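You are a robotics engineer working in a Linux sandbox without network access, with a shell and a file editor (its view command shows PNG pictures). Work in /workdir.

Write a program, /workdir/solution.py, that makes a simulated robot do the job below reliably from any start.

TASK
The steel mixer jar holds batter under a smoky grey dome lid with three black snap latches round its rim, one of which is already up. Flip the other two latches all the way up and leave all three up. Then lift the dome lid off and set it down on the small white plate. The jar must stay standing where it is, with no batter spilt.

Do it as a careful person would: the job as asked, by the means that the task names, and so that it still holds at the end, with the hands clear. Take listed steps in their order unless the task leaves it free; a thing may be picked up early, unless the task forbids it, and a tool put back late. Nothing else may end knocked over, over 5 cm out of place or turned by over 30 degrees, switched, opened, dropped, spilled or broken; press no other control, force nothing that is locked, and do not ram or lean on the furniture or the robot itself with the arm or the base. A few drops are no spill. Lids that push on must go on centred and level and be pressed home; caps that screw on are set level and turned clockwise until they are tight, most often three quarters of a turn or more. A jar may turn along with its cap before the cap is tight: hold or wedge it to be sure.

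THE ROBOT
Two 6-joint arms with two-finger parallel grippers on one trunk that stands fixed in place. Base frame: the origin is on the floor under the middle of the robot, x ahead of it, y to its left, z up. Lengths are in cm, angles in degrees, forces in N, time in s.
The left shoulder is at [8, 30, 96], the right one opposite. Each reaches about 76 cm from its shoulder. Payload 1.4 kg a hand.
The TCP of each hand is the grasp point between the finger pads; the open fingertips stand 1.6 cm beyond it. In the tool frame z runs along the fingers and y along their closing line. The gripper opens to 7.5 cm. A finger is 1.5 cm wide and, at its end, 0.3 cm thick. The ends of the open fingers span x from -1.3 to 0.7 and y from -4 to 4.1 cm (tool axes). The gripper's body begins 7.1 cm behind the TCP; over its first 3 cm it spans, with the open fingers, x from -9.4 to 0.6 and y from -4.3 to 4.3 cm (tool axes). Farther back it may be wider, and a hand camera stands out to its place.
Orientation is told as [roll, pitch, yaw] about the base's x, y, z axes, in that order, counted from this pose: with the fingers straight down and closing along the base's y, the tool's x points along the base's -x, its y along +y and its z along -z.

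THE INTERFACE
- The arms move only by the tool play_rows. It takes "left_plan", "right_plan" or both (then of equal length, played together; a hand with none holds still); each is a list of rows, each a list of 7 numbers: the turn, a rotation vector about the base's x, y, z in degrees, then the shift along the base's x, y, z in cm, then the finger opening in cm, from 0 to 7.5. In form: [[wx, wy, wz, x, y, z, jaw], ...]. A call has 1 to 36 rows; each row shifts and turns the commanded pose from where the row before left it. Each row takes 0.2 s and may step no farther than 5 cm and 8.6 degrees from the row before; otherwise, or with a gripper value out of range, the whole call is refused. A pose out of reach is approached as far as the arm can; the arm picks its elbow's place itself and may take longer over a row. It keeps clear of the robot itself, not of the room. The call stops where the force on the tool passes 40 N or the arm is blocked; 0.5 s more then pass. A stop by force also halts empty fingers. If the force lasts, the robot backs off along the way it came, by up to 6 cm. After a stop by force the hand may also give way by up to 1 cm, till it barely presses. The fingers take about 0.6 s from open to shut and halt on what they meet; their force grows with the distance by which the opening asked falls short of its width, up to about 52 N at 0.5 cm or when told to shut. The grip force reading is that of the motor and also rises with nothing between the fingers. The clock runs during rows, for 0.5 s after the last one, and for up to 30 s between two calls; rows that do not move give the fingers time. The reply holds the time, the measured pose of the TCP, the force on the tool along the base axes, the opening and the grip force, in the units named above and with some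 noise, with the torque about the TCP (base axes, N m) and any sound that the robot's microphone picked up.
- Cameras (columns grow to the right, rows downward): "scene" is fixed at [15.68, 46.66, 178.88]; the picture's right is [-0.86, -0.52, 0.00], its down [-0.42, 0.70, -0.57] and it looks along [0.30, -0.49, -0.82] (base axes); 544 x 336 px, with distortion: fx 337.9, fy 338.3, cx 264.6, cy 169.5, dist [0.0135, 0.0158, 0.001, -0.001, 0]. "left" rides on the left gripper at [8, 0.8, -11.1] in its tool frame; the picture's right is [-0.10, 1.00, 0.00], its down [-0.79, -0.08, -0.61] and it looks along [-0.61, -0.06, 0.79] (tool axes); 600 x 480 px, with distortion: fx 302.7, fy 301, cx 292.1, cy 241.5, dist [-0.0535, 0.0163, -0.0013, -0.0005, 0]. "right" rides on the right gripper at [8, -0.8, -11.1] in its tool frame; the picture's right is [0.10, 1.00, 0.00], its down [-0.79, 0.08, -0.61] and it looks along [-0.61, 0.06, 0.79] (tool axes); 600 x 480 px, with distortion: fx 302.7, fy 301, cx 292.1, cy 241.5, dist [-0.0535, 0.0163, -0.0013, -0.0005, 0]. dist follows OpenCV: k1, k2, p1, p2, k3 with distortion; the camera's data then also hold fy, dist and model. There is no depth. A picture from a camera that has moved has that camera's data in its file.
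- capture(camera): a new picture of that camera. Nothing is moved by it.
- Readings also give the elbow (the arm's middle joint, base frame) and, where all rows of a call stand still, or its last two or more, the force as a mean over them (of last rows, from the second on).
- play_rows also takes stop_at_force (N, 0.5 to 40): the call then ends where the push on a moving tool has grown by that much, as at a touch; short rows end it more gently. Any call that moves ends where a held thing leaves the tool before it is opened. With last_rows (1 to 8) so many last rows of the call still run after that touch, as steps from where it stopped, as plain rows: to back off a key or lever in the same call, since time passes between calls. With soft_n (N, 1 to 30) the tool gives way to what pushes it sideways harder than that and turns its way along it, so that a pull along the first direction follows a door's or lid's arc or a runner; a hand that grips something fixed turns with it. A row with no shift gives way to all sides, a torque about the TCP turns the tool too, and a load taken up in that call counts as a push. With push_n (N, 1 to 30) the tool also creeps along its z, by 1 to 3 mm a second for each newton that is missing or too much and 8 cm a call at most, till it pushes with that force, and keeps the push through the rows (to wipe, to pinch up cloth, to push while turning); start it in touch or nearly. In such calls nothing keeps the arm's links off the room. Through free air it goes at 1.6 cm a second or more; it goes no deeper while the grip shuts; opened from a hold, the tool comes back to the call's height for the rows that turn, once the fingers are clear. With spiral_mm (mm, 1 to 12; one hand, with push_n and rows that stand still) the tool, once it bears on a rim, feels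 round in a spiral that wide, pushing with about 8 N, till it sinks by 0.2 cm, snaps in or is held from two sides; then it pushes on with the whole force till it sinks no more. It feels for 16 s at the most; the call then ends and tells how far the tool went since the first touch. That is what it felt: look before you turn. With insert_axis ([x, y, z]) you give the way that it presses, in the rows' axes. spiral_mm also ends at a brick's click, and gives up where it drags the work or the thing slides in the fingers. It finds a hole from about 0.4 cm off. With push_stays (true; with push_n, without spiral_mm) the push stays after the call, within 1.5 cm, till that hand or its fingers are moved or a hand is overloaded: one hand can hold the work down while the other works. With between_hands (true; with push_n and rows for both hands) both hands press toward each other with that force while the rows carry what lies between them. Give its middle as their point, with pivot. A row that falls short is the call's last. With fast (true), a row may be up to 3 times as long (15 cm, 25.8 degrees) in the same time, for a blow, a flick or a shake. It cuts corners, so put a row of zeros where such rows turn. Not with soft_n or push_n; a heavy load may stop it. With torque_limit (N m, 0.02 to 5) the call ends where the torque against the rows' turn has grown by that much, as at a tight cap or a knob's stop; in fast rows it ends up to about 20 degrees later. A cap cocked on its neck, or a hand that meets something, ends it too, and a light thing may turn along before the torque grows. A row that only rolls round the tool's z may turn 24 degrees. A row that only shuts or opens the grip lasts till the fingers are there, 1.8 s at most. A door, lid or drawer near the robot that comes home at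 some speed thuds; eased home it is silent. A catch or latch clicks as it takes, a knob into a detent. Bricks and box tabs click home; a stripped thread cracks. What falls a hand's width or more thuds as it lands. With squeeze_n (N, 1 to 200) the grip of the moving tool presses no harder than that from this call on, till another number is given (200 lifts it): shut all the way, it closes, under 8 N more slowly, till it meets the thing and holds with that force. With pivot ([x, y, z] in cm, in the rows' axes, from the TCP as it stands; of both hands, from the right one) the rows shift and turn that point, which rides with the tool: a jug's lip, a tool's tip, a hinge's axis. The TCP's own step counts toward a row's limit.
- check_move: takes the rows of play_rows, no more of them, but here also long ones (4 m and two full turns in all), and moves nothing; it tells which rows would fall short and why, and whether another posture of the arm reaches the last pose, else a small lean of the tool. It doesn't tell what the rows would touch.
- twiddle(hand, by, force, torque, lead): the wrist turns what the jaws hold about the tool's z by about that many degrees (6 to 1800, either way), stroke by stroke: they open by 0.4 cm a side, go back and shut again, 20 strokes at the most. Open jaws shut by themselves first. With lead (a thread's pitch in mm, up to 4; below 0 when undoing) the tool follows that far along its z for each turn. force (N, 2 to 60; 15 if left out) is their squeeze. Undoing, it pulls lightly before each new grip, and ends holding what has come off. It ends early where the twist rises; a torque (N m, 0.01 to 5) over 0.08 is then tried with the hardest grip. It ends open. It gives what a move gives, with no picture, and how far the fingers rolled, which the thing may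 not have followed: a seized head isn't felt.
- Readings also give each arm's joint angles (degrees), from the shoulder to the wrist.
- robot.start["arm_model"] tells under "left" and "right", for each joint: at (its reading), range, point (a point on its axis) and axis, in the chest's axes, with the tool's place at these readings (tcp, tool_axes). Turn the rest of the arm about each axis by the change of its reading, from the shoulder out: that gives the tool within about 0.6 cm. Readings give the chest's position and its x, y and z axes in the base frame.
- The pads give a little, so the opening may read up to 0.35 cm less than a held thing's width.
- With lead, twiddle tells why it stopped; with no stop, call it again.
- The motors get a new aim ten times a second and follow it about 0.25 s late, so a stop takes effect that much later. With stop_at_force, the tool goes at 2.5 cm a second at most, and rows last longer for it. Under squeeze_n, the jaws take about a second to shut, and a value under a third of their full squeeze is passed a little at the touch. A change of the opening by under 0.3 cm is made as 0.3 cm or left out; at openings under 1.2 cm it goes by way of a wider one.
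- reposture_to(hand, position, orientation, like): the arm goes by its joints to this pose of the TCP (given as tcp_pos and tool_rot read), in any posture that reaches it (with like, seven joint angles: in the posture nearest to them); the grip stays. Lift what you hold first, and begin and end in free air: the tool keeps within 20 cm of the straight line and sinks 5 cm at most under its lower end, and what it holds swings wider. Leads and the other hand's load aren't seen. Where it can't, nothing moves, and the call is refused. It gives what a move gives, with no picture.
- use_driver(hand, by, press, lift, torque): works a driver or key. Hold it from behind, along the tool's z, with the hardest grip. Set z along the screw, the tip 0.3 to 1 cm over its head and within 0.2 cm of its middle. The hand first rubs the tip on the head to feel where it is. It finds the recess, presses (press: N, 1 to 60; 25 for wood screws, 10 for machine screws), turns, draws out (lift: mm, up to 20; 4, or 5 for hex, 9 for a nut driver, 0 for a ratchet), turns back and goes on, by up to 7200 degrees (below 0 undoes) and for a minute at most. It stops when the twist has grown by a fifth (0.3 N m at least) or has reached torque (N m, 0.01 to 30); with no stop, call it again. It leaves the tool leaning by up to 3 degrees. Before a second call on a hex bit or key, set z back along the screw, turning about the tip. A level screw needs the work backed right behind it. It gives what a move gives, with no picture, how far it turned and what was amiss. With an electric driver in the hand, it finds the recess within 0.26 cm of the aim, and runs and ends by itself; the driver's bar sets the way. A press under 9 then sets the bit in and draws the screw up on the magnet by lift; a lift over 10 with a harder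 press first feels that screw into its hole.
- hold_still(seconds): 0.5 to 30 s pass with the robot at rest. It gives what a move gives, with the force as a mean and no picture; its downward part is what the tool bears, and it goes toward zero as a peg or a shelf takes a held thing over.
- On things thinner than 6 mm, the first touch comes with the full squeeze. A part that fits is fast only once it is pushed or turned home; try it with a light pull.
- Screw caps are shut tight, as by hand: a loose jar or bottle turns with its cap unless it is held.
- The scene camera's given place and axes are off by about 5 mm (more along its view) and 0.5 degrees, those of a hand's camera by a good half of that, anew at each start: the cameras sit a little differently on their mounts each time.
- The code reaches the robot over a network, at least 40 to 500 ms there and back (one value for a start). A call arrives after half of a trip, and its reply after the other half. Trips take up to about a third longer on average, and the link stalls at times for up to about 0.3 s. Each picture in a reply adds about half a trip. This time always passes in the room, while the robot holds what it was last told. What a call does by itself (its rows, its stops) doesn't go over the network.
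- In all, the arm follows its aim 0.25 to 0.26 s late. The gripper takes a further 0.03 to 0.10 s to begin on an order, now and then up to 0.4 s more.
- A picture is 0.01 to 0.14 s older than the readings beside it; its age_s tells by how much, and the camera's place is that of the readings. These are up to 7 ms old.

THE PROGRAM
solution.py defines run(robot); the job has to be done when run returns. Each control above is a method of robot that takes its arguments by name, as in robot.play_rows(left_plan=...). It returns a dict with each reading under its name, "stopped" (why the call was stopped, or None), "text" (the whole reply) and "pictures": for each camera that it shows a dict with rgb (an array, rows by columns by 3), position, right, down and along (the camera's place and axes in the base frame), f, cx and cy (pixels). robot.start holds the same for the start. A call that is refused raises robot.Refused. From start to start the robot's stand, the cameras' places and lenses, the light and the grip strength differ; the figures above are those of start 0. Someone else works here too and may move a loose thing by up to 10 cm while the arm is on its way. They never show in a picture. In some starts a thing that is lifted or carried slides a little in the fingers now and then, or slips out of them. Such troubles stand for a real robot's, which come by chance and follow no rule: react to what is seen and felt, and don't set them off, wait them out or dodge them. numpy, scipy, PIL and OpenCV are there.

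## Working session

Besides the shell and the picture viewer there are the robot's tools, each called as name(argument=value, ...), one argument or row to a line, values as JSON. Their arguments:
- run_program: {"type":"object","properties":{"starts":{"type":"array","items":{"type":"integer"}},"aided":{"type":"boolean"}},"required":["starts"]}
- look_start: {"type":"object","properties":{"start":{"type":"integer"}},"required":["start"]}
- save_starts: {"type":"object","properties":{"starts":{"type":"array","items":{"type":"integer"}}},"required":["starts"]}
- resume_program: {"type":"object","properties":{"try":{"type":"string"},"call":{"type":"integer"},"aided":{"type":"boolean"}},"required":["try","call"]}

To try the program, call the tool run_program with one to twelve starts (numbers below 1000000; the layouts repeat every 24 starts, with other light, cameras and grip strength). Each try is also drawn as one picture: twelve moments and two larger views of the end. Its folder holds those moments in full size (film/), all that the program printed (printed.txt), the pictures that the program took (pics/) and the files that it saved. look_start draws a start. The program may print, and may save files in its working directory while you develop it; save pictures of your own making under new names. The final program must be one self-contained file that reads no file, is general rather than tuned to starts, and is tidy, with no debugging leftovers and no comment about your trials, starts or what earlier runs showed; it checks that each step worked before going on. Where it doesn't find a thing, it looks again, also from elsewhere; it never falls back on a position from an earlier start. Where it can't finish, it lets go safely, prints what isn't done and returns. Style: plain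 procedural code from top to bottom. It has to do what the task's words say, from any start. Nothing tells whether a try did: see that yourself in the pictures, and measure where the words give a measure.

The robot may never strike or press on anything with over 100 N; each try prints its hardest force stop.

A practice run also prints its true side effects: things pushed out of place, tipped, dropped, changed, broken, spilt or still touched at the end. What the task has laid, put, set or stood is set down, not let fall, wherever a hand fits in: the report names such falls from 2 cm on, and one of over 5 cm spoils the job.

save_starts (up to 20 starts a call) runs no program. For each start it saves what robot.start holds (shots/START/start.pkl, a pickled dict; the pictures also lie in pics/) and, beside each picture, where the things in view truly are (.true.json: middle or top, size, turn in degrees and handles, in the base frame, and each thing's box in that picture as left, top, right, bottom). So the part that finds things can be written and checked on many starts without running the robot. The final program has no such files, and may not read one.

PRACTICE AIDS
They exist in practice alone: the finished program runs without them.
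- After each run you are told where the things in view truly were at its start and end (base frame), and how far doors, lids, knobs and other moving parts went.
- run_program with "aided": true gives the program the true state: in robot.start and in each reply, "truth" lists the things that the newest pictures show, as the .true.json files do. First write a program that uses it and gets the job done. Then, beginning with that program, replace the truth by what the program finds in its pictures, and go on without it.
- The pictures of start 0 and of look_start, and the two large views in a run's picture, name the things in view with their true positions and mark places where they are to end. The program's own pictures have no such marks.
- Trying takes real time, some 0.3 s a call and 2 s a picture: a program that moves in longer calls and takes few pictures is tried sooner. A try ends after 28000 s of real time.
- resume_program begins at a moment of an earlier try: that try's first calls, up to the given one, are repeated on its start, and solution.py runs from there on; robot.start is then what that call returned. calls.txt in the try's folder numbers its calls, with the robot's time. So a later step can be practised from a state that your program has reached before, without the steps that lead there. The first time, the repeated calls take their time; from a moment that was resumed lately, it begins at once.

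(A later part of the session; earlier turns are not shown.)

```bash
cd /workdir; sed -n 1,470p solution.py
```

```text
"""Flip up the mixer lid's latches, lift the dome lid off and set it on the plate.

Lengths are in cm and angles in degrees. Poses are 4 x 4 matrices. The jar's frame has its
origin in the middle of the jar's foot, z up, and x towards the latch that is being worked on.
"""
import cv2
import numpy as np
from numpy.linalg import inv, norm
from scipy.spatial.transform import Rotation

UP = np.array([0.0, 0.0, 1.0])
SIDE = {"left": 1, "right": -1}

# Shapes of the things, as (radius, height) in the jar's frame.
DOME = [(6.81, 18.3), (6.55, 19.3), (6.11, 20.48), (5.55, 21.67), (4.75, 22.86), (3.92, 23.95), (2.98, 24.94)]
KNOB = [(0.9, 26.42), (0.95, 27.22)]
BODY = [(5.67, 4.35), (6.41, 8.31), (7.17, 12.27)]
SHOULDER = [(8.1, 13.85), (7.25, 16.13)]
KNOB_TOP, HEM, RIM = (0.87, 27.66), (7.0, 18.32), (7.3, 16.87)
LIP, BAND, FOOT = (8.05, 13.88), (5.67, 4.4), (6.25, 0.3)
FLANGE, GASKET, GASKET_TOP = (7.6, 17.35), (6.6, 16.45), (6.9, 17.1)
HINGE = (7.25, 18.9)
LUGS = (7.6, 18.85)
JAR_TOP = 17.2
# The plate's frame has its origin in the middle of the rim. A lid that lies on it sinks in a little.
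PLATE_RADIUS, PLATE_HEIGHT, PLATE_DEPTH = 9.0, 2.0, 0.85
COUNTER, BOARD = 90.0, 0.8
# The shut latch in section, as (outwards, upwards, half width) from its hinge.
LATCH = np.array([
    (-0.27, 0.17, 0.47), (0.06, 0.31, 0.47), (0.47, 0.27, 0.48), (0.9, -0.1, 0.5), (1.13, -0.94, 0.63),
    (1.19, -2.05, 0.81), (1.41, -3.42, 0.8), (1.57, -4.21, 0.5), (1.4, -4.24, 0.5), (1.1, -3.4, 0.8),
    (0.93, -2.07, 0.81), (0.8, -0.88, 0.63), (0.46, -0.48, 0.49), (-0.07, -0.27, 0.47)])
LATCH_SLANT = 19.5
LATCH_UP = 115.0
# Outline of a finger in the tool frame, y counted from its gripping face.
FINGER_BACK = np.array([(0.35, 0, 1.54), (-0.49, 0, 1.53), (-1.34, 0, 0.68), (-2.49, 0, -0.95), (-3.83, 0, -3.11)])
FINGER_SIDE = np.array([(0.62, 0.19, 1.54), (0.63, 0.47, -0.04), (0.65, 0.66, -1.28), (0.73, 1.28, -2.97),
                        (0.71, 1.95, -4.54)])

# Points of the tool: where it pinches a latch, where it takes the lid's lugs, and its tip.
PINCH, GRASP, TIP = (-0.1, 0, 1.0), (0, 0, 1.0), (-0.15, 0, 1.5)
# Places for the left hand to look from, as (x, y, height above the counter, pitch, yaw).
LOOKOUTS = [(26, 34, 9, 0, 0), (37, 30, 27, -60, -45), (36, 28, 24, -30, 10), (36, 22, 26, -45, -55)]

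# What an edge looks like: darker, lighter or yellower inside than outside, any step, or a thin line.
DARK, LIGHT, YELLOW, STEP, LINE = 1, -1, 3, 0, 2
OFFSETS = np.arange(-12, 12.01, 0.5)


# ---------------------------------------------------------------- geometry

def unit(v):
    return v / np.maximum(norm(v, axis=-1, keepdims=True), 1e-9)


def radial(azimuth):
    a = np.radians(azimuth)
    return np.stack([np.cos(a), np.sin(a), 0 * a], -1)


def bearing(v):
    return np.degrees(np.arctan2(v[1], v[0]))


def frame(place=(0, 0, 0), turn=(0, 0, 0)):
    pose = np.eye(4)
    pose[:3, :3] = Rotation.from_rotvec(turn, degrees=True).as_matrix()
    pose[:3, 3] = place
    return pose


def turn_of(pose):
    return Rotation.from_matrix(pose[:3, :3]).as_rotvec(degrees=True)


def tilt_of(pose):
    return np.degrees(np.arccos(np.clip(pose[2, 2], -1, 1)))


def upright(pose):
    """The pose stood level, with the lid staying where it is."""
    middle = UP * HINGE[1]
    return frame(carry(pose, middle) - middle, UP * bearing(pose[:2, 0]))


def carry(pose, points):
    return np.asarray(points, float) @ pose[:3, :3].T + pose[:3, 3]


def distance(point, start, end):
    """How near the straight way between two places comes to a point, seen from above."""
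    return norm(np.linspace(start[:2], end[:2], 30) - point[:2], axis=1).min()


def tool_pose(place, angles):
    pose = frame(place)
    pose[:3, :3] = Rotation.from_euler("xyz", angles, degrees=True).as_matrix() @ np.diag([-1.0, 1.0, -1.0])
    return pose


def facing(radius, height, pitch, point=(0, 0, 0), roll=0):
    """The tool pose, in the jar's frame, that faces the jar with a point of the tool at that place."""
    return tool_pose((radius, 0, height), (0, pitch, 180)) @ frame(turn=(0, 0, roll)) @ inv(frame(point))


def about_hinge(angle, reach):
    """Radius and height of the point of a latch that lies that far from its hinge."""
    a = np.radians(angle + LATCH_SLANT)
    return HINGE[0] + reach * np.sin(a), HINGE[1] - reach * np.cos(a)


def camera_pose(picture):
    pose = frame(picture["position"])
    pose[:3, :3] = Rotation.from_matrix(np.array([picture[k] for k in ("right", "down", "along")]).T).as_matrix()
    return pose


def project(picture, points):
    depth = np.maximum(points[..., 2], 0.5)
    x, y = np.clip(points[..., 0] / depth, -2, 2), np.clip(points[..., 1] / depth, -2, 2)
    k1, k2, p1, p2, k3 = picture.get("dist", [0] * 5)
    r2 = x * x + y * y
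    gain = 1 + r2 * (k1 + r2 * (k2 + r2 * k3))
    u = x * gain + 2 * p1 * x * y + p2 * (r2 + 2 * x * x)
    v = y * gain + p1 * (r2 + 2 * y * y) + 2 * p2 * x * y
    return np.stack([picture["cx"] + picture["f"] * u, picture["cy"] + picture.get("fy", picture["f"]) * v], -1)


# ---------------------------------------------------------------- edge models
# A model is an array of rows: a point, the outward normal there, the kind of edge and a weight.

def edges(points, tangents, outwards, eye, kind, weight):
    normals = unit(np.cross(points - eye, tangents))
    normals *= np.where((normals * outwards).sum(-1, keepdims=True) < 0, -1, 1)
    return np.c_[points, normals, np.full(len(points), kind), weight * np.ones(len(points))]


def outline(profile, eye, kind, weight, count):
    """Both sides of the silhouette of a round body."""
    profile = np.array(profile)
    s = (np.arange((len(profile) - 1) * count) + 0.5) / count
    i = s.astype(int)
    d = profile[i + 1] - profile[i]
    r, z = np.tile((profile[i] + d * (s - i)[:, None]).T, 2)
    slope = np.tile(d[:, 0] / d[:, 1], 2)
    cosine = (r + slope * (eye[2] - z)) / norm(eye[:2])
    u = radial(bearing(eye) + np.degrees(np.arccos(np.clip(cosine, -1, 1))) * np.repeat([1, -1], len(s)))
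    return np.c_[u * r[:, None] + UP * z[:, None], unit(u - UP * slope[:, None]), np.full(len(r), kind),
                 weight * (np.abs(cosine) < 1)]


def arc(circle, eye, span, kind, weight, count, middle=0, below=False):
    """A stretch of a level circle, round the side that faces the eye; its outside is above or below it."""
    u = radial(bearing(eye) + middle + np.linspace(-span, span, count))
    return edges(u * circle[0] + UP * circle[1], np.cross(UP, u), -UP if below else UP, eye, kind, weight)


def latch_section(angle):
    """The middle points of the latch's section and its half widths, as vectors."""
    middle = carry(frame((HINGE[0], 0, HINGE[1]), (0, -angle, 0)), LATCH[:, [0, 2, 1]] * [1, 0, 1])
    return middle, LATCH[:, 2:] * [0, 1, 0]


def behind_jar(eye, points):
    radii, heights = np.array(BODY + SHOULDER + DOME + KNOB).T
    rays = points[:, None] + unit(eye - points)[:, None] * np.arange(1, 16, 1.5)[:, None]
    return (norm(rays[..., :2], axis=2) < np.interp(rays[..., 2], heights, radii, 0, 0) - 0.2).any(1)


def latch_edges(eye, angle):
    a, wide = latch_section(angle)
    b, across = np.roll(a, -1, 0), np.array([0.0, 1.0, 0.0])
    normals = unit(np.cross(b - a, across))
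    seen = (normals * (eye - (a + b) / 2)).sum(1) > 0
    rows = []
    for side in (1, -1):
        start, end = a + side * wide, b + side * np.roll(wide, -1, 0)
        length = norm(np.cross(b - a, unit(eye - start)), axis=1)
        weight = (seen != (side * (eye - start)[:, 1] > 0)) * np.minimum(length, 1)
        for part in (0.17, 0.5, 0.83):
            rows.append(edges(start + (end - start) * part, end - start, normals + side * across, eye, DARK, weight))
    for part in (-0.7, -0.35, 0, 0.35, 0.7):
        rows.append(edges(a + wide * part, across, normals + np.roll(normals, 1, 0), eye, DARK,
                          0.7 * (seen != np.roll(seen, 1))))
    rows = np.vstack(rows)
    rows[:, 7] *= ~behind_jar(eye, rows[:, :3])
    return rows


def lid_edges(eye, angle=None):
    rows = [outline(DOME, eye, DARK, 0.8, 5), outline(KNOB, eye, DARK, eye[2] > 13, 4),
            arc(KNOB_TOP, eye, 50, DARK, 1, 5, 180 * (eye[2] > KNOB_TOP[1])),
            arc(HEM, eye, 55, LIGHT, 0.7, 24)]
    return np.vstack(rows + ([] if angle is None else [latch_edges(eye, angle)]))


def body_edges(eye):
    return np.vstack([outline(BODY, eye, STEP, 1, 10), outline(SHOULDER, eye, STEP, 0.7, 5),
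                      arc(RIM, eye, 55, DARK, 0.7, 24), arc(LIP, eye, 68, LINE, 0.7, 30),
                      arc(BAND, eye, 55, LIGHT, 0.5, 16), arc(FOOT, eye, 70, DARK, 0.5, 16)])


def jar_edges(eye, angle=None):
    return np.vstack([lid_edges(eye, angle), body_edges(eye)])


def lifted_lid_edges(eye, angle=LATCH_UP):
    return np.vstack([lid_edges(eye, angle), outline([GASKET, GASKET_TOP], eye, YELLOW, 2, 5),
                      arc(GASKET, eye, 62, YELLOW, 1, 24, below=True)])


def plate_edges(eye):
    u = radial(np.arange(0, 360, 5))
    return edges(u * PLATE_RADIUS, np.cross(UP, u), u, eye, np.where(u @ eye > PLATE_RADIUS, LIGHT, STEP), 1)


def finger_edges(eye, opening):
    rows = []
    for side in (1, -1):
        for line, outwards in ((FINGER_BACK, (-1, 0, 1)), (FINGER_SIDE, (0, side, 0))):
            line = (line + [0, opening / 2, 0]) * [1, side, 1]
            d = np.diff(line, axis=0)
            rows += [edges(line[:-1] + d * part, d, outwards, eye, DARK, 1) for part in (0.1, 0.3, 0.5, 0.7, 0.9)]
    return np.vstack(rows)


# ---------------------------------------------------------------- fitting a model to a picture
# A view is the pose of a thing in the camera's frame. A shot is a picture together with its
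# logarithmic image, the camera's pose, its slack (how far that pose may be turned and shifted)
# and a mask of what the robot's own hand hides.

def make_shot(picture, slack):
    image = np.log(cv2.GaussianBlur(np.asarray(picture["rgb"], np.float32), (0, 0), 0.7) + 25)
    return dict(picture, image=image, pose=camera_pose(picture), slack=slack,
                hidden=np.zeros(image.shape[:2], np.uint8))


def hide(shot, points):
    """Mask the convex hull of these points, given in the camera's frame."""
    hull = cv2.convexHull(project(shot, points).round().astype(np.int32))
    cv2.fillConvexPoly(shot["hidden"], hull, 1)
    cv2.polylines(shot["hidden"], [hull], True, 1, 9)


def hide_lid(shot, lid):
    u = radial(np.arange(0, 360, 15))
    hide(shot, carry(inv(shot["pose"]) @ lid, np.vstack([u * r + UP * z for r, z in (GASKET, FLANGE, *DOME)])))


def in_sight(shot, pixels):
    height, width = shot["hidden"].shape
    x, y = np.moveaxis(pixels.round().astype(int), -1, 0)
    inside = (x > 3) & (y > 3) & (x < width - 4) & (y < height - 4)
    return inside & (shot["hidden"][np.clip(y, 0, height - 1), np.clip(x, 0, width - 1)] == 0)


def place_edges(shot, model, view):
    """The model's edges that are in sight: their rows, camera points, pixels and picture normals."""
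    rows = model(inv(view)[:3, 3])
    points = carry(view, rows[:, :3])
    pixels = project(shot, points)
    keep = in_sight(shot, pixels) & (rows[:, 7] > 0)
    return rows[keep], points[keep], pixels[keep], unit(rows[keep, 3:6] @ view[:2, :3].T)


def match_edges(shot, pixels, normals, kinds, spread):
    """For each model edge: how far along its normal the picture's edge lies, and how well it matches."""
    along = np.arange(OFFSETS[0] - 1, OFFSETS[-1] + 1.01, 0.5)
    strip = 0
    for aside in (-1.5, 0, 1.5):
        at = (pixels + aside * normals[:, ::-1] * [-1, 1])[:, None] + normals[:, None] * along[:, None]
        strip = strip + cv2.remap(shot["image"], at.astype(np.float32), None, cv2.INTER_LINEAR,
                                  borderMode=cv2.BORDER_REPLICATE) / 3
    step = strip[:, 4:] - strip[:, :-4]
    light = step.mean(2)
    kinds = kinds[:, None]
    response = np.select(
        [kinds == STEP, kinds == YELLOW, kinds == LINE],
        [np.abs(light) + norm(step - light[..., None], axis=2), np.maximum(step @ (-1, -1, 2), 0),
         norm(2 * strip[:, 2:-2] - strip[:, 4:] - strip[:, :-4], axis=2)],
        np.maximum(light * kinds, 0))
    before, here, after = response[:, :-2], response[:, 1:-1], response[:, 2:]
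    worth = ((here >= before) & (here > after)) * np.exp(-0.5 * (OFFSETS[1:-1] / spread) ** 2) * here / (here + 0.12)
    best = np.arange(len(worth)), worth.argmax(1)
    bend = np.minimum(before[best] - 2 * here[best] + after[best], -1e-6)
    return OFFSETS[1:-1][best[1]] + np.clip((before[best] - after[best]) / bend, -1, 1) / 4, worth[best]


def doubt(view, camera_turn, camera_shift, thing_turn=(0, 0, 0), thing_shift=(0, 0, 0)):
    """The covariance of a view, from how far the camera and the thing may each be turned and shifted."""
    axes = view[:3, :3]
    lever = np.block([[axes, np.zeros((3, 3))], [np.cross(view[:3, 3], axes.T).T, axes]])
    own = np.diag([np.radians(camera_turn)] * 3 + [camera_shift] * 3)
    thing = lever @ np.diag([*np.radians(thing_turn), *thing_shift])
    return own @ own + thing @ thing.T


def fit(shot, model, view, expected, covariance, spreads=(5, 4, 3, 2, 1.5, 1.2, 1, 1)):
    """Pull a view onto the picture's edges. Gives the quality of the match (0 to 1) and the view."""
    prior = inv(covariance)
    for spread in spreads:
        rows, points, pixels, normals = place_edges(shot, model, view)
        if len(rows) < 12:
            return 0.0, view
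        offsets, worth = match_edges(shot, pixels, normals, rows[:, 6], spread)
        slope = shot["f"] * np.c_[normals, -(normals * points[:, :2]).sum(1) / points[:, 2]] / points[:, 2:]
        jacobian = np.c_[np.cross(points, slope), slope]
        gone = view @ inv(expected)
        gone = np.r_[np.radians(turn_of(gone)), gone[:3, 3]]
        change = np.zeros(6)
        for _ in range(4):
            misses = (offsets - jacobian @ change) / (0.6 * spread)
            weighted = jacobian.T * rows[:, 7] * worth / (1 + misses ** 2) / max(spread, 1.5) ** 2
            change = np.linalg.solve(weighted @ jacobian + prior, weighted @ offsets - prior @ gone)
        view = frame(change[3:], np.degrees(change[:3])) @ view
    return np.average(worth, weights=rows[:, 7]), view


def slopes(shot, blur):
    """The picture's gradient, softly normalised so that faint and strong edges count alike."""
    light = cv2.GaussianBlur(shot["image"].mean(2), (0, 0), blur)
    gradient = np.dstack([cv2.Sobel(light, cv2.CV_32F, *order) / 2 for order in ((1, 0), (0, 1))])
    return gradient * ((1 - shot["hidden"]) / (norm(gradient, axis=2) + 0.12))[..., None]


def slide(shot, field, model, view):
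    """Slide the model over the padded field of slopes. Gives the best score and the view turned to that place."""
    half = (len(field) - len(shot["hidden"]) // 2) // 2
    rows, points, pixels, normals = place_edges(dict(shot, hidden=0 * shot["hidden"]), model, view)
    if len(rows) < 12:
        return 0.0, view
    score = np.zeros((2 * half + 1, 2 * half + 1))
    for (x, y), normal, row in zip((pixels / 2).round().astype(int), normals, rows):
        agree = field[y:y + 2 * half + 1, x:x + 2 * half + 1] @ normal
        score += row[7] * (agree * row[6] if abs(row[6]) == 1 else 0.7 * np.abs(agree))
    y, x = np.unravel_index(score.argmax(), score.shape)
    middle = points.mean(0)
    aim = middle + np.array([x - half, y - half, 0]) * 2 * middle[2] / shot["f"]
    return score.max(), frame(turn=np.degrees(np.cross(unit(middle), unit(aim)))) @ view


def search(shot, model, poses, reach, turn, shift, accept=None):
    """Look for a thing within reach pixels of any of these poses, from which it may be turned and shifted
    by about that much. Gives the quality of the best match that is accepted, and the thing's pose."""
    half = reach // 2
    field = np.pad(slopes(shot, 1.5)[::2, ::2], ((half, half + 1), (half, half + 1), (0, 0)))
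    rolls = np.linspace(-2, 2, 5 if shot["slack"][0] > 1 else 3) * shot["slack"][0]
    guesses = []
    for pose in poses:
        expected = inv(shot["pose"]) @ pose
        middle = model(inv(expected)[:3, 3])[:, :3].mean(0)
        covariance = doubt(expected @ frame(middle), *shot["slack"], turn, shift)
        ray = carry(expected, middle)
        for roll in rolls:
            for scale in (0.95, 1, 1.05):
                score, view = slide(shot, field, model, frame(ray * (scale - 1), unit(ray) * roll) @ expected)
                guesses.append((score, carry(view, middle), view, expected, covariance))
    tried, fits = [], []
    for _, place, view, expected, covariance in sorted(guesses, key=lambda guess: -guess[0]):
        if len(tried) < 30 and sum(norm(place - other) < 4 for other in tried) < 10:
            if accept is None or accept(shot, shot["pose"] @ view):
                tried.append(place)
                fits.append(fit(shot, model, view, expected, covariance))
    for quality, view in sorted(fits, key=lambda found: -found[0]):
        if accept is None or accept(shot, shot["pose"] @ view):
            return quality, shot["pose"] @ view
    return 0.0, poses[0]


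def around(pose, reach, step):
    """The pose, shifted to every point of a level grid."""
    steps = np.arange(-reach, reach + 0.1, step)
    return [frame((x, y, 0)) @ pose for x in steps for y in steps]


def latch_score(shot, jar, angle, spread):
    """How much speaks for (above 0) or against a latch at this angle on the x axis of the jar's frame."""
    rows, _, pixels, normals = place_edges(shot, lambda eye: latch_edges(eye, angle), inv(shot["pose"]) @ jar)
    if len(rows) == 0:
        return 0.0
    return rows[:, 7] @ (match_edges(shot, pixels, normals, rows[:, 6], spread)[1] - 0.35)


def measure_latch(shot, jar, span):
    """The best score for a latch within span degrees of the frame's x axis, that turn, and the latch's angle."""
    return max((latch_score(shot, jar @ frame(turn=UP * turn), angle, 2.5), turn, angle)
               for turn in range(-span, span + 1, 2) for angle in range(0, 116, 5))


# ---------------------------------------------------------------- the hands
# A hand is a dict: its name, the pose and opening last read, the opening last asked for, and where
# its camera is said to sit and really sits. A step that goes wrong raises RuntimeError.

def read(hand, reply):
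    name = hand["name"]
    hand["pose"] = tool_pose(reply[name + "_tcp_pos"], reply[name + "_tool_rot"])
    hand["width"] = reply[name + "_grip_width"]


def changes(hand, path):
    """The turn and shift from each pose to the next. They count from the pose that was read, so the
    arm's sag is made up for."""
    return [np.r_[turn_of(goal @ inv(at)), goal[:3, 3] - at[:3, 3]] for at, goal in zip([hand["pose"], *path], path)]


def move(robot, hand, *path, jaw=None, step=4.0, rest=1):
    """Take the tool through these poses, by at most step cm a row, and let it come to rest."""
    if jaw is not None:
        hand["jaw"] = jaw
    rows = []
    for change in changes(hand, path):
        count = int(max(norm(change[:3]) / min(8.0, 4 * step), norm(change[3:]) / step)) + 1
        rows += [[*(change / count).tolist(), hand["jaw"]]] * count
    rows += [[0.0] * 6 + [hand["jaw"]]] * rest
    for first in range(0, len(rows), 36):
        reply = robot.play_rows(**{hand["name"] + "_plan": rows[first:first + 36]})
        read(hand, reply)
        if reply["stopped"]:
            raise RuntimeError(f"the {hand['name']} hand was stopped ({reply['stopped']})")


def reachable(robot, hand, *path):
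    rows = [[*change.tolist(), hand["jaw"]] for change in changes(hand, path)]
    return "fall short" not in robot.check_move(**{hand["name"] + "_plan": rows})["text"]


def miss(hand, goal):
    return norm(goal[:3, 3] - hand["pose"][:3, 3])


def home(hand):
    side = SIDE[hand["name"]]
    return tool_pose((32, 33 * side, COUNTER + 20), (0, -30, -20 * side))


def scene_shot(robot):
    return make_shot(robot.capture(camera="scene")["pictures"]["scene"], (0.6, 0.6))


def hand_shot(robot, hand):
    """A picture from the hand's camera, with the camera's true place on the hand and the fingers masked."""
    shot = make_shot(robot.capture(camera=hand["name"])["pictures"][hand["name"]], (3, 1))
    hand["pose"] = shot["pose"] @ inv(hand["mount_told"])
    shot["pose"] = hand["pose"] @ hand["mount"]
    finger = np.vstack([FINGER_BACK, FINGER_SIDE, (0.7, 0, -5.2), (0.7, 2.6, -5.2), (-5.5, 0, -5.2)])
    for side in (1, -1):
        hide(shot, carry(inv(hand["mount"]), (finger + [0, hand["width"] / 2, 0]) * [1, side, 1]))
    hide(shot, carry(inv(hand["mount"]), [(x, y, z) for x in (-9, 0.7) for y in (-4.6, 4.6) for z in (-6.0, -10.5)]))
    return shot


def get_ready(robot, hands, seen):
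    """Raise each hand over the counter and find where its camera sits from the outline of its fingers."""
    for hand in hands.values():
        raised = hand["pose"].copy()
        raised[0, 3], raised[2, 3] = min(raised[0, 3], 28), max(raised[2, 3], COUNTER + 13)
        move(robot, hand, raised, home(hand), jaw=7.5, rest=2)
        shot = make_shot(robot.capture(camera=hand["name"])["pictures"][hand["name"]], (0.3, 0.25))
        hand["mount_told"] = inv(hand["pose"]) @ shot["pose"]
        told = inv(hand["mount_told"])
        fits = [fit(shot, lambda eye: finger_edges(eye, hand["width"]), frame((x, y, 0)) @ told, told,
                    doubt(told, *shot["slack"])) for x in (-0.3, 0, 0.3) for y in (-0.3, 0, 0.3)]
        quality, view = max(fits, key=lambda found: found[0])
        hand["mount"] = inv(view if quality > 0.4 else told)


def withdraw(robot, hand):
    """Let go, back out along the fingers and go home."""
    if miss(hand, home(hand)) < 3:
        return
```

```bash
cd /workdir; sed -n 470,930p solution.py
```

```text
        return
    for _ in range(3):
        try:
            if 0.5 < hand["width"] < 3:
                move(robot, hand, jaw=4.5, rest=2)
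            move(robot, hand, frame(UP) @ hand["pose"] @ frame(-6 * UP), step=1.5)
            move(robot, hand, home(hand), jaw=7.5)
            return
        except (RuntimeError, robot.Refused) as trouble:
            print("While withdrawing:", trouble)


# ---------------------------------------------------------------- finding things

def look_about(robot, hands):
    """Shots of the counter, taken as they are needed: first with the hands at home, then with each hand in turn
    stooping out of the scene camera's way or looking from some other place."""
    yield scene_shot(robot)
    for hand in hands.values():
        yield hand_shot(robot, hand)
    for x, y, height, pitch, yaw in LOOKOUTS:
        for hand in hands.values():
            side = SIDE[hand["name"]]
            move(robot, hand, tool_pose((x, y * side, COUNTER + height), (0, pitch, yaw * side)))
            shots = scene_shot(robot), hand_shot(robot, hand)
            move(robot, hand, home(hand))
            yield from shots


def search_counter(shot, model, height, lean=0, accept=None):
    """Look for a thing anywhere on the part of the counter that the hands can reach."""
    step, reach = (8, 24) if shot["slack"][0] < 1 else (5, 50)
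    places = [frame((x, y, height)) for x in range(35, 76, step) for y in range(-40, 41, step)]
    return search(shot, model, places, reach, (lean, lean, 0), (6, 6, 0.7), accept)


def find_latches(shot, lid):
    """How well three latches round the lid match, and for each its frame and whether it is plainly down."""
    frames = [lid @ frame(turn=UP * azimuth) for azimuth in range(0, 360, 3)]
    scores = np.array([[latch_score(shot, each, angle, 2) for angle in (0, LATCH_UP)] for each in frames])
    totals = scores.max(1).reshape(3, -1).sum(0)
    return totals.max(), [(upright(frames[i]), scores[i, 0] > max(scores[i, 1], 0) + 4)
                          for i in range(totals.argmax(), 120, 40)]


def find_lid(robot, hands, seen):
    """The lid's three latches, wherever it lies the right way up: on the jar or, once lifted, on the counter."""
    def on_the_way(_, lid):
        middle = carry(lid, UP * HINGE[1])
        return distance(middle, seen["jar"], seen["plate"]) < 16 and norm((middle - seen["jar"])[:2]) > 11

    cases = [(jar_edges, BOARD, 0, None), (lid_edges, BOARD, 0, None)]
    if seen["lifted"]:
        cases.append((lid_edges, 1 - GASKET[1], 10, on_the_way))
    for shot in look_about(robot, hands):
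        for model, height, lean, accept in cases:
            quality, lid = search_counter(shot, model, COUNTER + height, lean, accept)
            if quality > 0.3:
                score, latches = find_latches(shot, lid)
                if score > (8 if model is jar_edges and quality > 0.4 else 12):
                    return latches
    raise RuntimeError("the lid is nowhere to be seen")


def on_jar(lid):
    return lid[2, 3] > COUNTER - GASKET[1] / 2


def colours(shot, pose, points):
    pixels = project(shot, carry(inv(shot["pose"]) @ pose, points))
    x, y = pixels[in_sight(shot, pixels)].round().astype(int).T
    return np.asarray(shot["rgb"], float)[y, x]


def is_plate(shot, plate):
    """Whether it lies on the counter, is seen from well above, and is evenly white and no darker than the counter."""
    eye = shot["pose"][:3, 3] - plate[:3, 3]
    if abs(plate[2, 3] - COUNTER - PLATE_HEIGHT) > 4.5 or tilt_of(plate) > 11 or eye[2] < 0.25 * norm(eye):
        return False
    u = radial(np.arange(0, 360, 15))
    well = colours(shot, plate, np.vstack([u * radius for radius in (1.5, 3.5, 5.5, 7.5)]))
    counter = colours(shot, plate, u * (PLATE_RADIUS + 4) - UP * PLATE_HEIGHT)
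    if len(well) < 30 or len(counter) < 5:
        return False
    dark, light = np.percentile(well, (15, 85), axis=0)
    return dark.mean() > max(0.9 * np.median(counter), 0.7 * light.mean()) and dark.min() > 0.75 * dark.max()


def find_plate(robot, hands, seen):
    found = []
    for count, shot in enumerate(look_about(robot, hands), 1):
        found.append(search_counter(shot, plate_edges, COUNTER + PLATE_HEIGHT, accept=is_plate))
        quality, plate = max(found, key=lambda each: each[0])
        if count >= 3 and quality > 0.44:
            seen["plate"] = plate[:3, 3]
            return
    raise RuntimeError("the plate is nowhere to be seen")


def follow(robot, hand, model, pose, angle=None):
    """Look again at the jar or the lid from close by."""
    play = (0, 0, 2) if model is jar_edges else (2, 2, 2)
    quality, pose = search(hand_shot(robot, hand), lambda eye: model(eye, angle), [pose], 30, play, (1, 1, 0.3))
    if quality < 0.28:
        raise RuntimeError("the lid is no longer where it was")
    return pose


def front_view(latch):
    """Where a hand stands to look at a latch: level with it on the jar, somewhat higher on the counter."""
    return latch @ (facing(20, 22, -60) if on_jar(latch) else facing(16, 24, -54))


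def match_lid(shot, expected):
    """The model that fits the lid as it lies, seated on the jar or loose, and its pose near the expected one."""
    quality, pose = 0.0, expected
    for places in ([expected], around(expected, 10, 4)):
        if on_jar(expected) and quality < 0.42:
            found = search(shot, jar_edges, places, 70, (0, 0, 0), (1, 1, 0.3))
            quality, pose = found if found[0] > quality + 0.02 else (quality, pose)
    if quality < 0.38:
        model, middle = lid_edges if on_jar(expected) else lifted_lid_edges, frame(UP * HINGE[1])
        askew = [expected @ middle @ frame((shift, 0, 0), (*lean, turn)) @ inv(middle) for shift in (-3, 0, 3)
                 for lean in ((0, 0), (10, 0), (-10, 0), (0, 10), (0, -10)) for turn in (-8, 0, 8)]
        loose_quality, loose = search(shot, lambda eye: model(eye, LATCH_UP), askew, 70, (6, 6, 6), (1.5, 1.5, 1))
        if loose_quality > max(quality + 0.1, 0.37):
            return model, loose
    if quality < 0.32:
        raise RuntimeError("the lid is not where it was seen")
    return jar_edges, pose


def inspect(robot, hand, latch):
    """Look at a latch from the front. Gives the model that fits the lid, the latch's frame and its angle."""
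    for _ in range(3):
        move(robot, hand, front_view(latch), jaw=7.5)
        shot = hand_shot(robot, hand)
        model, latch = match_lid(shot, latch)
        if miss(hand, front_view(latch)) < 4.5:
            break
    score, turn, angle = measure_latch(shot, latch, 16)
    if score < 3:
        raise RuntimeError("a latch is not where it was seen")
    latch = search(shot, lambda eye: model(eye, angle), [latch @ frame(turn=UP * turn)], 6, (0, 0, 2), (1, 1, 0.3))[1]
    return model, latch, angle


# ---------------------------------------------------------------- the latches

def unsnap(robot, hand, jar):
    """Pinch the shut latch by its sides and turn it about its hinge until it is off the jar's rim."""
    radius, height = about_hinge(0, 3.65)
    move(robot, hand, jar @ facing(radius + 5, height, -85, PINCH), jaw=3.6)
    for gap in (2.5, 1, 0):
        jar = follow(robot, hand, jar_edges, jar, 0)
        move(robot, hand, jar @ facing(radius + gap, height, -85, PINCH), step=1)
    jar = line_up(robot, hand, jar_edges, jar, 0, facing(radius, height, -85, PINCH))
    move(robot, hand, jaw=0, rest=2)
    if not 1.2 < hand["width"] < 2.0:
        raise RuntimeError("the fingers missed a latch")
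    hinge = frame((HINGE[0], 0, HINGE[1]))
    grip = inv(jar @ hinge) @ hand["pose"]
    for angle in (10, 20, 30):
        move(robot, hand, *[jar @ hinge @ frame(turn=(0, -part, 0)) @ grip for part in (angle - 5, angle)])
        jar = follow(robot, hand, jar_edges, jar)
    move(robot, hand, jaw=3.6)
    move(robot, hand, frame(4 * jar[:3, 0]) @ hand["pose"])
    return jar


def line_up(robot, hand, model, pose, angle, grip):
    """Creep up on a grip, given in the lid's frame, until the camera agrees."""
    for tolerance in (0.22, 0.22, 0.22, 0.3, 0.35, 0.4, 0.5, 0.6):
        pose = follow(robot, hand, model, pose, angle)
        if miss(hand, pose @ grip) < tolerance:
            return pose
        move(robot, hand, pose @ grip)
    raise RuntimeError(f"the {hand['name']} hand does not get to its grip")


def push_up(robot, hand, jar, end):
    """Bring the shut fingertips under the loose latch and sweep them round its hinge to that angle."""
    def tip_at(radius, height):
        return jar @ facing(radius, height, -90, TIP, 90 * SIDE[hand["name"]])

    move(robot, hand, tip_at(14, 14.5))
    jar = follow(robot, hand, jar_edges, jar)
    move(robot, hand, tip_at(11.5, 14.5), jaw=0)
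    jar = follow(robot, hand, jar_edges, jar)
    move(robot, hand, tip_at(9.5, 14.5), step=1)
    for angles in (range(20, 51, 5), range(55, 86, 5), range(90, 106, 5), (110, end + 4), (end + 4,)):
        move(robot, hand, *[tip_at(*about_hinge(angle, 3.7)) for angle in angles])
        jar = follow(robot, hand, jar_edges, jar)
        tip = carry(inv(jar) @ hand["pose"], TIP)
        if bearing((HINGE[1] - tip[2], tip[0] - HINGE[0])) - LATCH_SLANT > end:
            break
    move(robot, hand, tip_at(14, 20))
    return jar


def raise_latch(robot, hand, latch):
    model, latch, angle = inspect(robot, hand, latch)
    for end in (111, 114, 117):
        if angle >= 110:
            break
        if model is not jar_edges:
            raise RuntimeError("a latch is down while the lid is loose")
        if angle <= 10:
            latch = unsnap(robot, hand, latch)
        model, latch, angle = inspect(robot, hand, push_up(robot, hand, latch, end))
    if angle < 110:
        raise RuntimeError("a latch does not go all the way up")
    move(robot, hand, home(hand))


def raise_latches(robot, hands, seen):
    """Each latch is seen to by the hand on its side. One that no hand can get in front of has to be up."""
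    for latch, is_down in sorted(find_lid(robot, hands, seen), key=lambda each: each[0][1, 0]):
        seen["jar"] = latch[:3, 3]
        hand = hands["left" if latch[1, 0] > 0 else "right"]
        if latch[0, 0] < 0.3 and reachable(robot, hand, front_view(latch)):
            raise_latch(robot, hand, latch)
        elif is_down:
            raise RuntimeError("a latch that is down is out of reach")


# ---------------------------------------------------------------- the lid
# The lid is held by the two hinge lugs of a raised latch, since its knob is a stopper that pulls out.
# "held" is the lid's pose in the tool's frame.

def choose_latch(robot, hand, seen, latches):
    """The latch that best faces the hand's shoulder, among those it can get to without brushing the jar."""
    jar, shoulder = seen["jar"], np.array([8, 30 * SIDE[hand["name"]], 96])
    for latch in sorted(latches, key=lambda each: each[:3, 0] @ unit(each[:3, 3] - shoulder))[:2]:
        middle, near, far = carry(latch, [(0, 0, 0), (8, 0, 0), (35, 0, 0)])
        ways = min(distance(jar, near, far), distance(jar, front_view(latch)[:3, 3], home(hand)[:3, 3]))
        onward = distance(jar, middle, seen["plate"]) > min(norm((middle - jar)[:2]) - 0.5, 19)
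        if (on_jar(latch) or ways > 14 and onward) and reachable(robot, hand, front_view(latch)):
            return latch
    raise RuntimeError("the lid lies where the hand cannot safely take it")


def take_lid(robot, hand, latch):
    model, lid, angle = inspect(robot, hand, latch)
    if angle < 100 and model is jar_edges:
        raise_latch(robot, hand, lid)
        model, lid, angle = inspect(robot, hand, lid)
    for pitch in range(-55, -74, -3):
        grip = facing(*LUGS, pitch, GRASP)
        if reachable(robot, hand, lid @ grip, frame(3.5 * UP) @ lid @ grip):
            break
    else:
        raise RuntimeError("the lid is out of reach")
    move(robot, hand, lid @ grip @ frame(-5 * UP), jaw=4.2, step=2)
    for gap in (2.5, 1, 0):
        lid = follow(robot, hand, model, lid, angle)
        move(robot, hand, lid @ grip @ frame(-gap * UP), step=1)
    lid = line_up(robot, hand, model, lid, angle, grip)
    move(robot, hand, jaw=0, rest=2)
    if not 1.8 < hand["width"] < 2.4:
        raise RuntimeError("the fingers missed the lid's lugs")
    lid = follow(robot, hand, model, lid, angle)
    return inv(hand["pose"]) @ lid


def check_hold(robot, hand, held):
    """See whether the lid has slid in the fingers. Gives how it lies now, and the shot with the lid masked."""
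    shot = hand_shot(robot, hand)
    fixed, lugs = dict(shot, slack=(0.1, 0.05)), frame((LUGS[0], 0, LUGS[1]))
    quality, lid = search(fixed, lifted_lid_edges, [hand["pose"] @ held], 4, [1] * 3, [0.15] * 3)
    droops = [lid @ lugs @ frame(turn=(0, droop, roll)) @ inv(lugs) for droop in range(-30, 16, 5) for roll in (-4, 4)]
    slid_quality, slid = search(fixed, lifted_lid_edges, droops, 40, [5] * 3, [0.6] * 3)
    if slid_quality > quality + 0.05:
        quality, lid = slid_quality, slid
    if hand["width"] < 0.5 or quality < 0.33:
        raise RuntimeError("the lid has slipped from the fingers")
    hide_lid(shot, lid)
    return inv(hand["pose"]) @ lid, shot


def lift(robot, hand, held):
    """Ease the lid out of its seal and raise it until it is seen to be clear of the jar's rim."""
    jar, start = hand["pose"] @ held, hand["pose"][2, 3]
    gasket = radial(np.arange(0, 360, 30)) * GASKET[0] + UP * GASKET[1]
    for _ in range(9):
        move(robot, hand, frame(UP) @ hand["pose"], step=0.5)
        if hand["pose"][2, 3] < start + 2.3:
            continue
        held, shot = check_hold(robot, hand, held)
        if not on_jar(jar):
            return held
        quality, below = search(shot, body_edges, [jar], 30, (1, 1, 0), (0.3, 0.3, 0.3))
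        if quality > 0.25 and carry(inv(below) @ hand["pose"] @ held, gasket)[:, 2].min() > JAR_TOP + 1.2:
            return held
    raise RuntimeError("the lid does not come clear of the jar")


def over(plate, gap, back=0):
    """The lid's pose that far above its seat on the plate, and that far back towards the hand."""
    return plate @ frame((back, 0, gap - PLATE_DEPTH - GASKET[1]))


def face_plate(robot, hand, held, plate):
    """The plate's frame, turned to a side from which the hand can both look at it and reach down to it."""
    for heading in (155, 170, 140, 185, 125):
        turned = plate @ frame(turn=UP * (heading * SIDE[hand["name"]] - bearing(plate[:2, 0])))
        if reachable(robot, hand, *[over(turned, gap, back) @ inv(held) for gap, back in ((10, 4), (7, 0), (0, 0))]):
            return turned
    raise RuntimeError("the plate is out of reach")


def sight_plate(robot, hand, held, plate):
    """Find the plate afresh with the lid in the hand, from near where it was and then from other places."""
    for gap, back, nod, pan in ((10, 4, 0, 0), (13, 5, -15, 0), (13, 4, -15, 20), (13, 4, -15, -20)):
        stand = over(plate, gap, back) @ inv(held)
        look = frame(stand[:3, 3], plate[:3, :3] @ (0, nod, pan)) @ frame(-stand[:3, 3]) @ stand
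        move(robot, hand, look, step=2)
        held, shot = check_hold(robot, hand, held)
        quality, found = search(shot, plate_edges, around(plate, 12, 3), 50, (0, 0, 0), (4, 4, 1), is_plate)
        if quality > 0.34:
            return held, face_plate(robot, hand, held, found)
    raise RuntimeError("the plate is no longer to be seen")


def hover(robot, hand, held, plate):
    """Bring the lid level and centred over the plate, then close above it. Gives the hold and the gap that is
    left, or no gap if the plate has gone."""
    for _ in range(4):
        move(robot, hand, over(plate, 7) @ inv(held), step=2)
        held, shot = check_hold(robot, hand, held)
        quality, plate = search(shot, plate_edges, [plate], 30, (0, 0, 0), (1, 1, 0.5))
        if quality < 0.33:
            return held, None
        offset = inv(plate) @ hand["pose"] @ held
        if norm(carry(offset, UP * GASKET[1])[:2]) < 0.3 and tilt_of(offset) < 1.5:
            break
    gap = carry(offset, UP * GASKET[1])[2] + PLATE_DEPTH
    rest = carry(hand["pose"] @ held, UP * GASKET[1])[2] - gap
    move(robot, hand, frame((3 - gap) * UP) @ hand["pose"], step=1)
    held, shot = check_hold(robot, hand, held)
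    if search(dict(shot, slack=(0.7, 0.2)), plate_edges, [plate], 10, (0, 0, 0), (0.2, 0.2, 0.2))[0] < 0.32:
        return held, None
    return held, carry(hand["pose"] @ held, UP * GASKET[1])[2] - rest


def touch_down(robot, hand, farthest):
    """Lower the hand in short steps until it stops sinking or its wrist gives. Tells whether it did."""
    floor = hand["pose"][2, 3] - farthest
    while hand["pose"][2, 3] > floor:
        before = hand["pose"]
        move(robot, hand, frame(-0.6 * UP) @ before, step=0.4)
        if before[2, 3] - hand["pose"][2, 3] < 0.3 or norm(turn_of(hand["pose"] @ inv(before))) > 0.8:
            return True
    return False


def set_down(robot, hand, seen, held):
    """Carry the lifted lid across and lower it until it rests on the plate."""
    plate = face_plate(robot, hand, held, frame((*seen["plate"][:2], COUNTER + PLATE_HEIGHT)))
    here, across = hand["pose"], over(plate, 10, 4) @ inv(held)
    across[2, 3] = max(across[2, 3], here[2, 3] + 2)
    move(robot, hand, frame((across - here)[:3, 3] * (0.12, 0.12, 1)) @ here, across, step=2)
    for _ in range(4):
        held, plate = sight_plate(robot, hand, held, plate)
        seen["plate"] = plate[:3, 3]
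        held, gap = hover(robot, hand, held, plate)
        if gap is not None:
            move(robot, hand, frame((0.9 - gap) * UP) @ hand["pose"], step=0.7)
            touch_down(robot, hand, 2)
            return held
    raise RuntimeError("the plate does not stay in sight")


def lies_on_plate(robot, hand, seen, lid):
    """Look at the loose lid from low and from higher up. The first view also shows whether the near latch has
    sunk, the second whether the far ones have."""
    if norm(carry(lid, UP * GASKET[1])[:2] - seen["plate"][:2]) > 7:
        return False
    verdicts, seen["sunk"] = [], False
    for view, jaw, azimuths, least in ((facing(14.5, 23.5, -55), 4.5, (0,), 100),
                                       (facing(16, 32, -38), 7.5, (121, -121), 55)):
        move(robot, hand, lid @ view, jaw=jaw, step=2)
        shot = hand_shot(robot, hand)
        quality, found = search(shot, lambda eye: lid_edges(eye, LATCH_UP), [lid], 50, (3, 3, 3), (1, 1, 0.3))
        if quality < 0.33:
            continue
        lid = found
        for azimuth in azimuths:
            score, _, angle = measure_latch(shot, lid @ frame(turn=UP * azimuth), 8)
            seen["sunk"] |= score > 5 and angle < least
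        hide_lid(shot, lid)
        seat = frame(carry(lid, UP * (GASKET[1] + PLATE_DEPTH)))
        quality, plate = search(shot, plate_edges, around(seat, 2, 2), 12, (0, 0, 0), (1.5, 1.5, 0.3))
        if quality < 0.36:
            quality, plate = search(shot, plate_edges, around(seat, 12, 3), 24, (0, 0, 0), (3, 3, 0.5), is_plate)
        if quality > 0.36:
            verdicts.append(norm((plate - seat)[:2, 3]) < 2.5)
    move(robot, hand, home(hand), jaw=7.5)
    if not verdicts:
        raise RuntimeError("the lid and the plate cannot be made out together")
    return any(verdicts)


def move_lid(robot, hands, seen):
    hand = hands["left" if seen["plate"][1] > seen["jar"][1] else "right"]
    latch = choose_latch(robot, hand, seen, [latch for latch, _ in find_lid(robot, hands, seen)])
    if on_jar(latch):
        seen["jar"] = latch[:3, 3]
    elif lies_on_plate(robot, hand, seen, latch):
        return
    held = take_lid(robot, hand, latch)
    seen["lifted"] = True
    try:
        held = set_down(robot, hand, seen, lift(robot, hand, held))
    except (RuntimeError, robot.Refused):
        move(robot, hand, rest=3)
        if hand["width"] > 0.5:
            touch_down(robot, hand, 25)
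        else:
            seen["dropped"] = True
        raise
    lid = hand["pose"] @ held
    move(robot, hand, jaw=4.5, rest=2)
    move(robot, hand, frame(0.5 * UP) @ hand["pose"] @ frame(-4 * UP), step=1)
    if not lies_on_plate(robot, hand, seen, lid):
        raise RuntimeError("the lid has come to lie off the middle of the plate")


# ---------------------------------------------------------------- the job
# Every step takes the robot, both hands and "seen": where the jar and the plate last were, and whether
# the lid has been lifted or dropped or a latch has sunk. After a setback the step begins again with a fresh look.

def run(robot):
    hands = {name: {"name": name, "jaw": 7.5} for name in SIDE}
    seen = {"lifted": False, "dropped": False, "sunk": False}
    for hand in hands.values():
        read(hand, robot.start)
    steps = ((get_ready, "the hands cannot be raised, so the latches and the lid are untouched"),
             (raise_latches, "the latches are not all up, and the lid is still on the jar"),
             (find_plate, "the latches are up, but the lid is still on the jar"),
             (move_lid, "the lid is not seen to lie on the plate"))
    for step, undone in steps:
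        for _ in range(4):
            try:
                step(robot, hands, seen)
                break
            except (RuntimeError, robot.Refused) as trouble:
                print("Setback:", trouble)
                for hand in hands.values():
                    withdraw(robot, hand)
        else:
            print("Not done:", undone)
            return
    if seen["sunk"]:
        print("Not done: the lid lies on the plate, but a latch is no longer all the way up")
    elif seen["dropped"]:
        print("The lid lies on the plate, but it fell on the way, which may have jolted its latches down a little.")
    else:
        print("Done: the three latches are up and the lid lies on the plate.")
```

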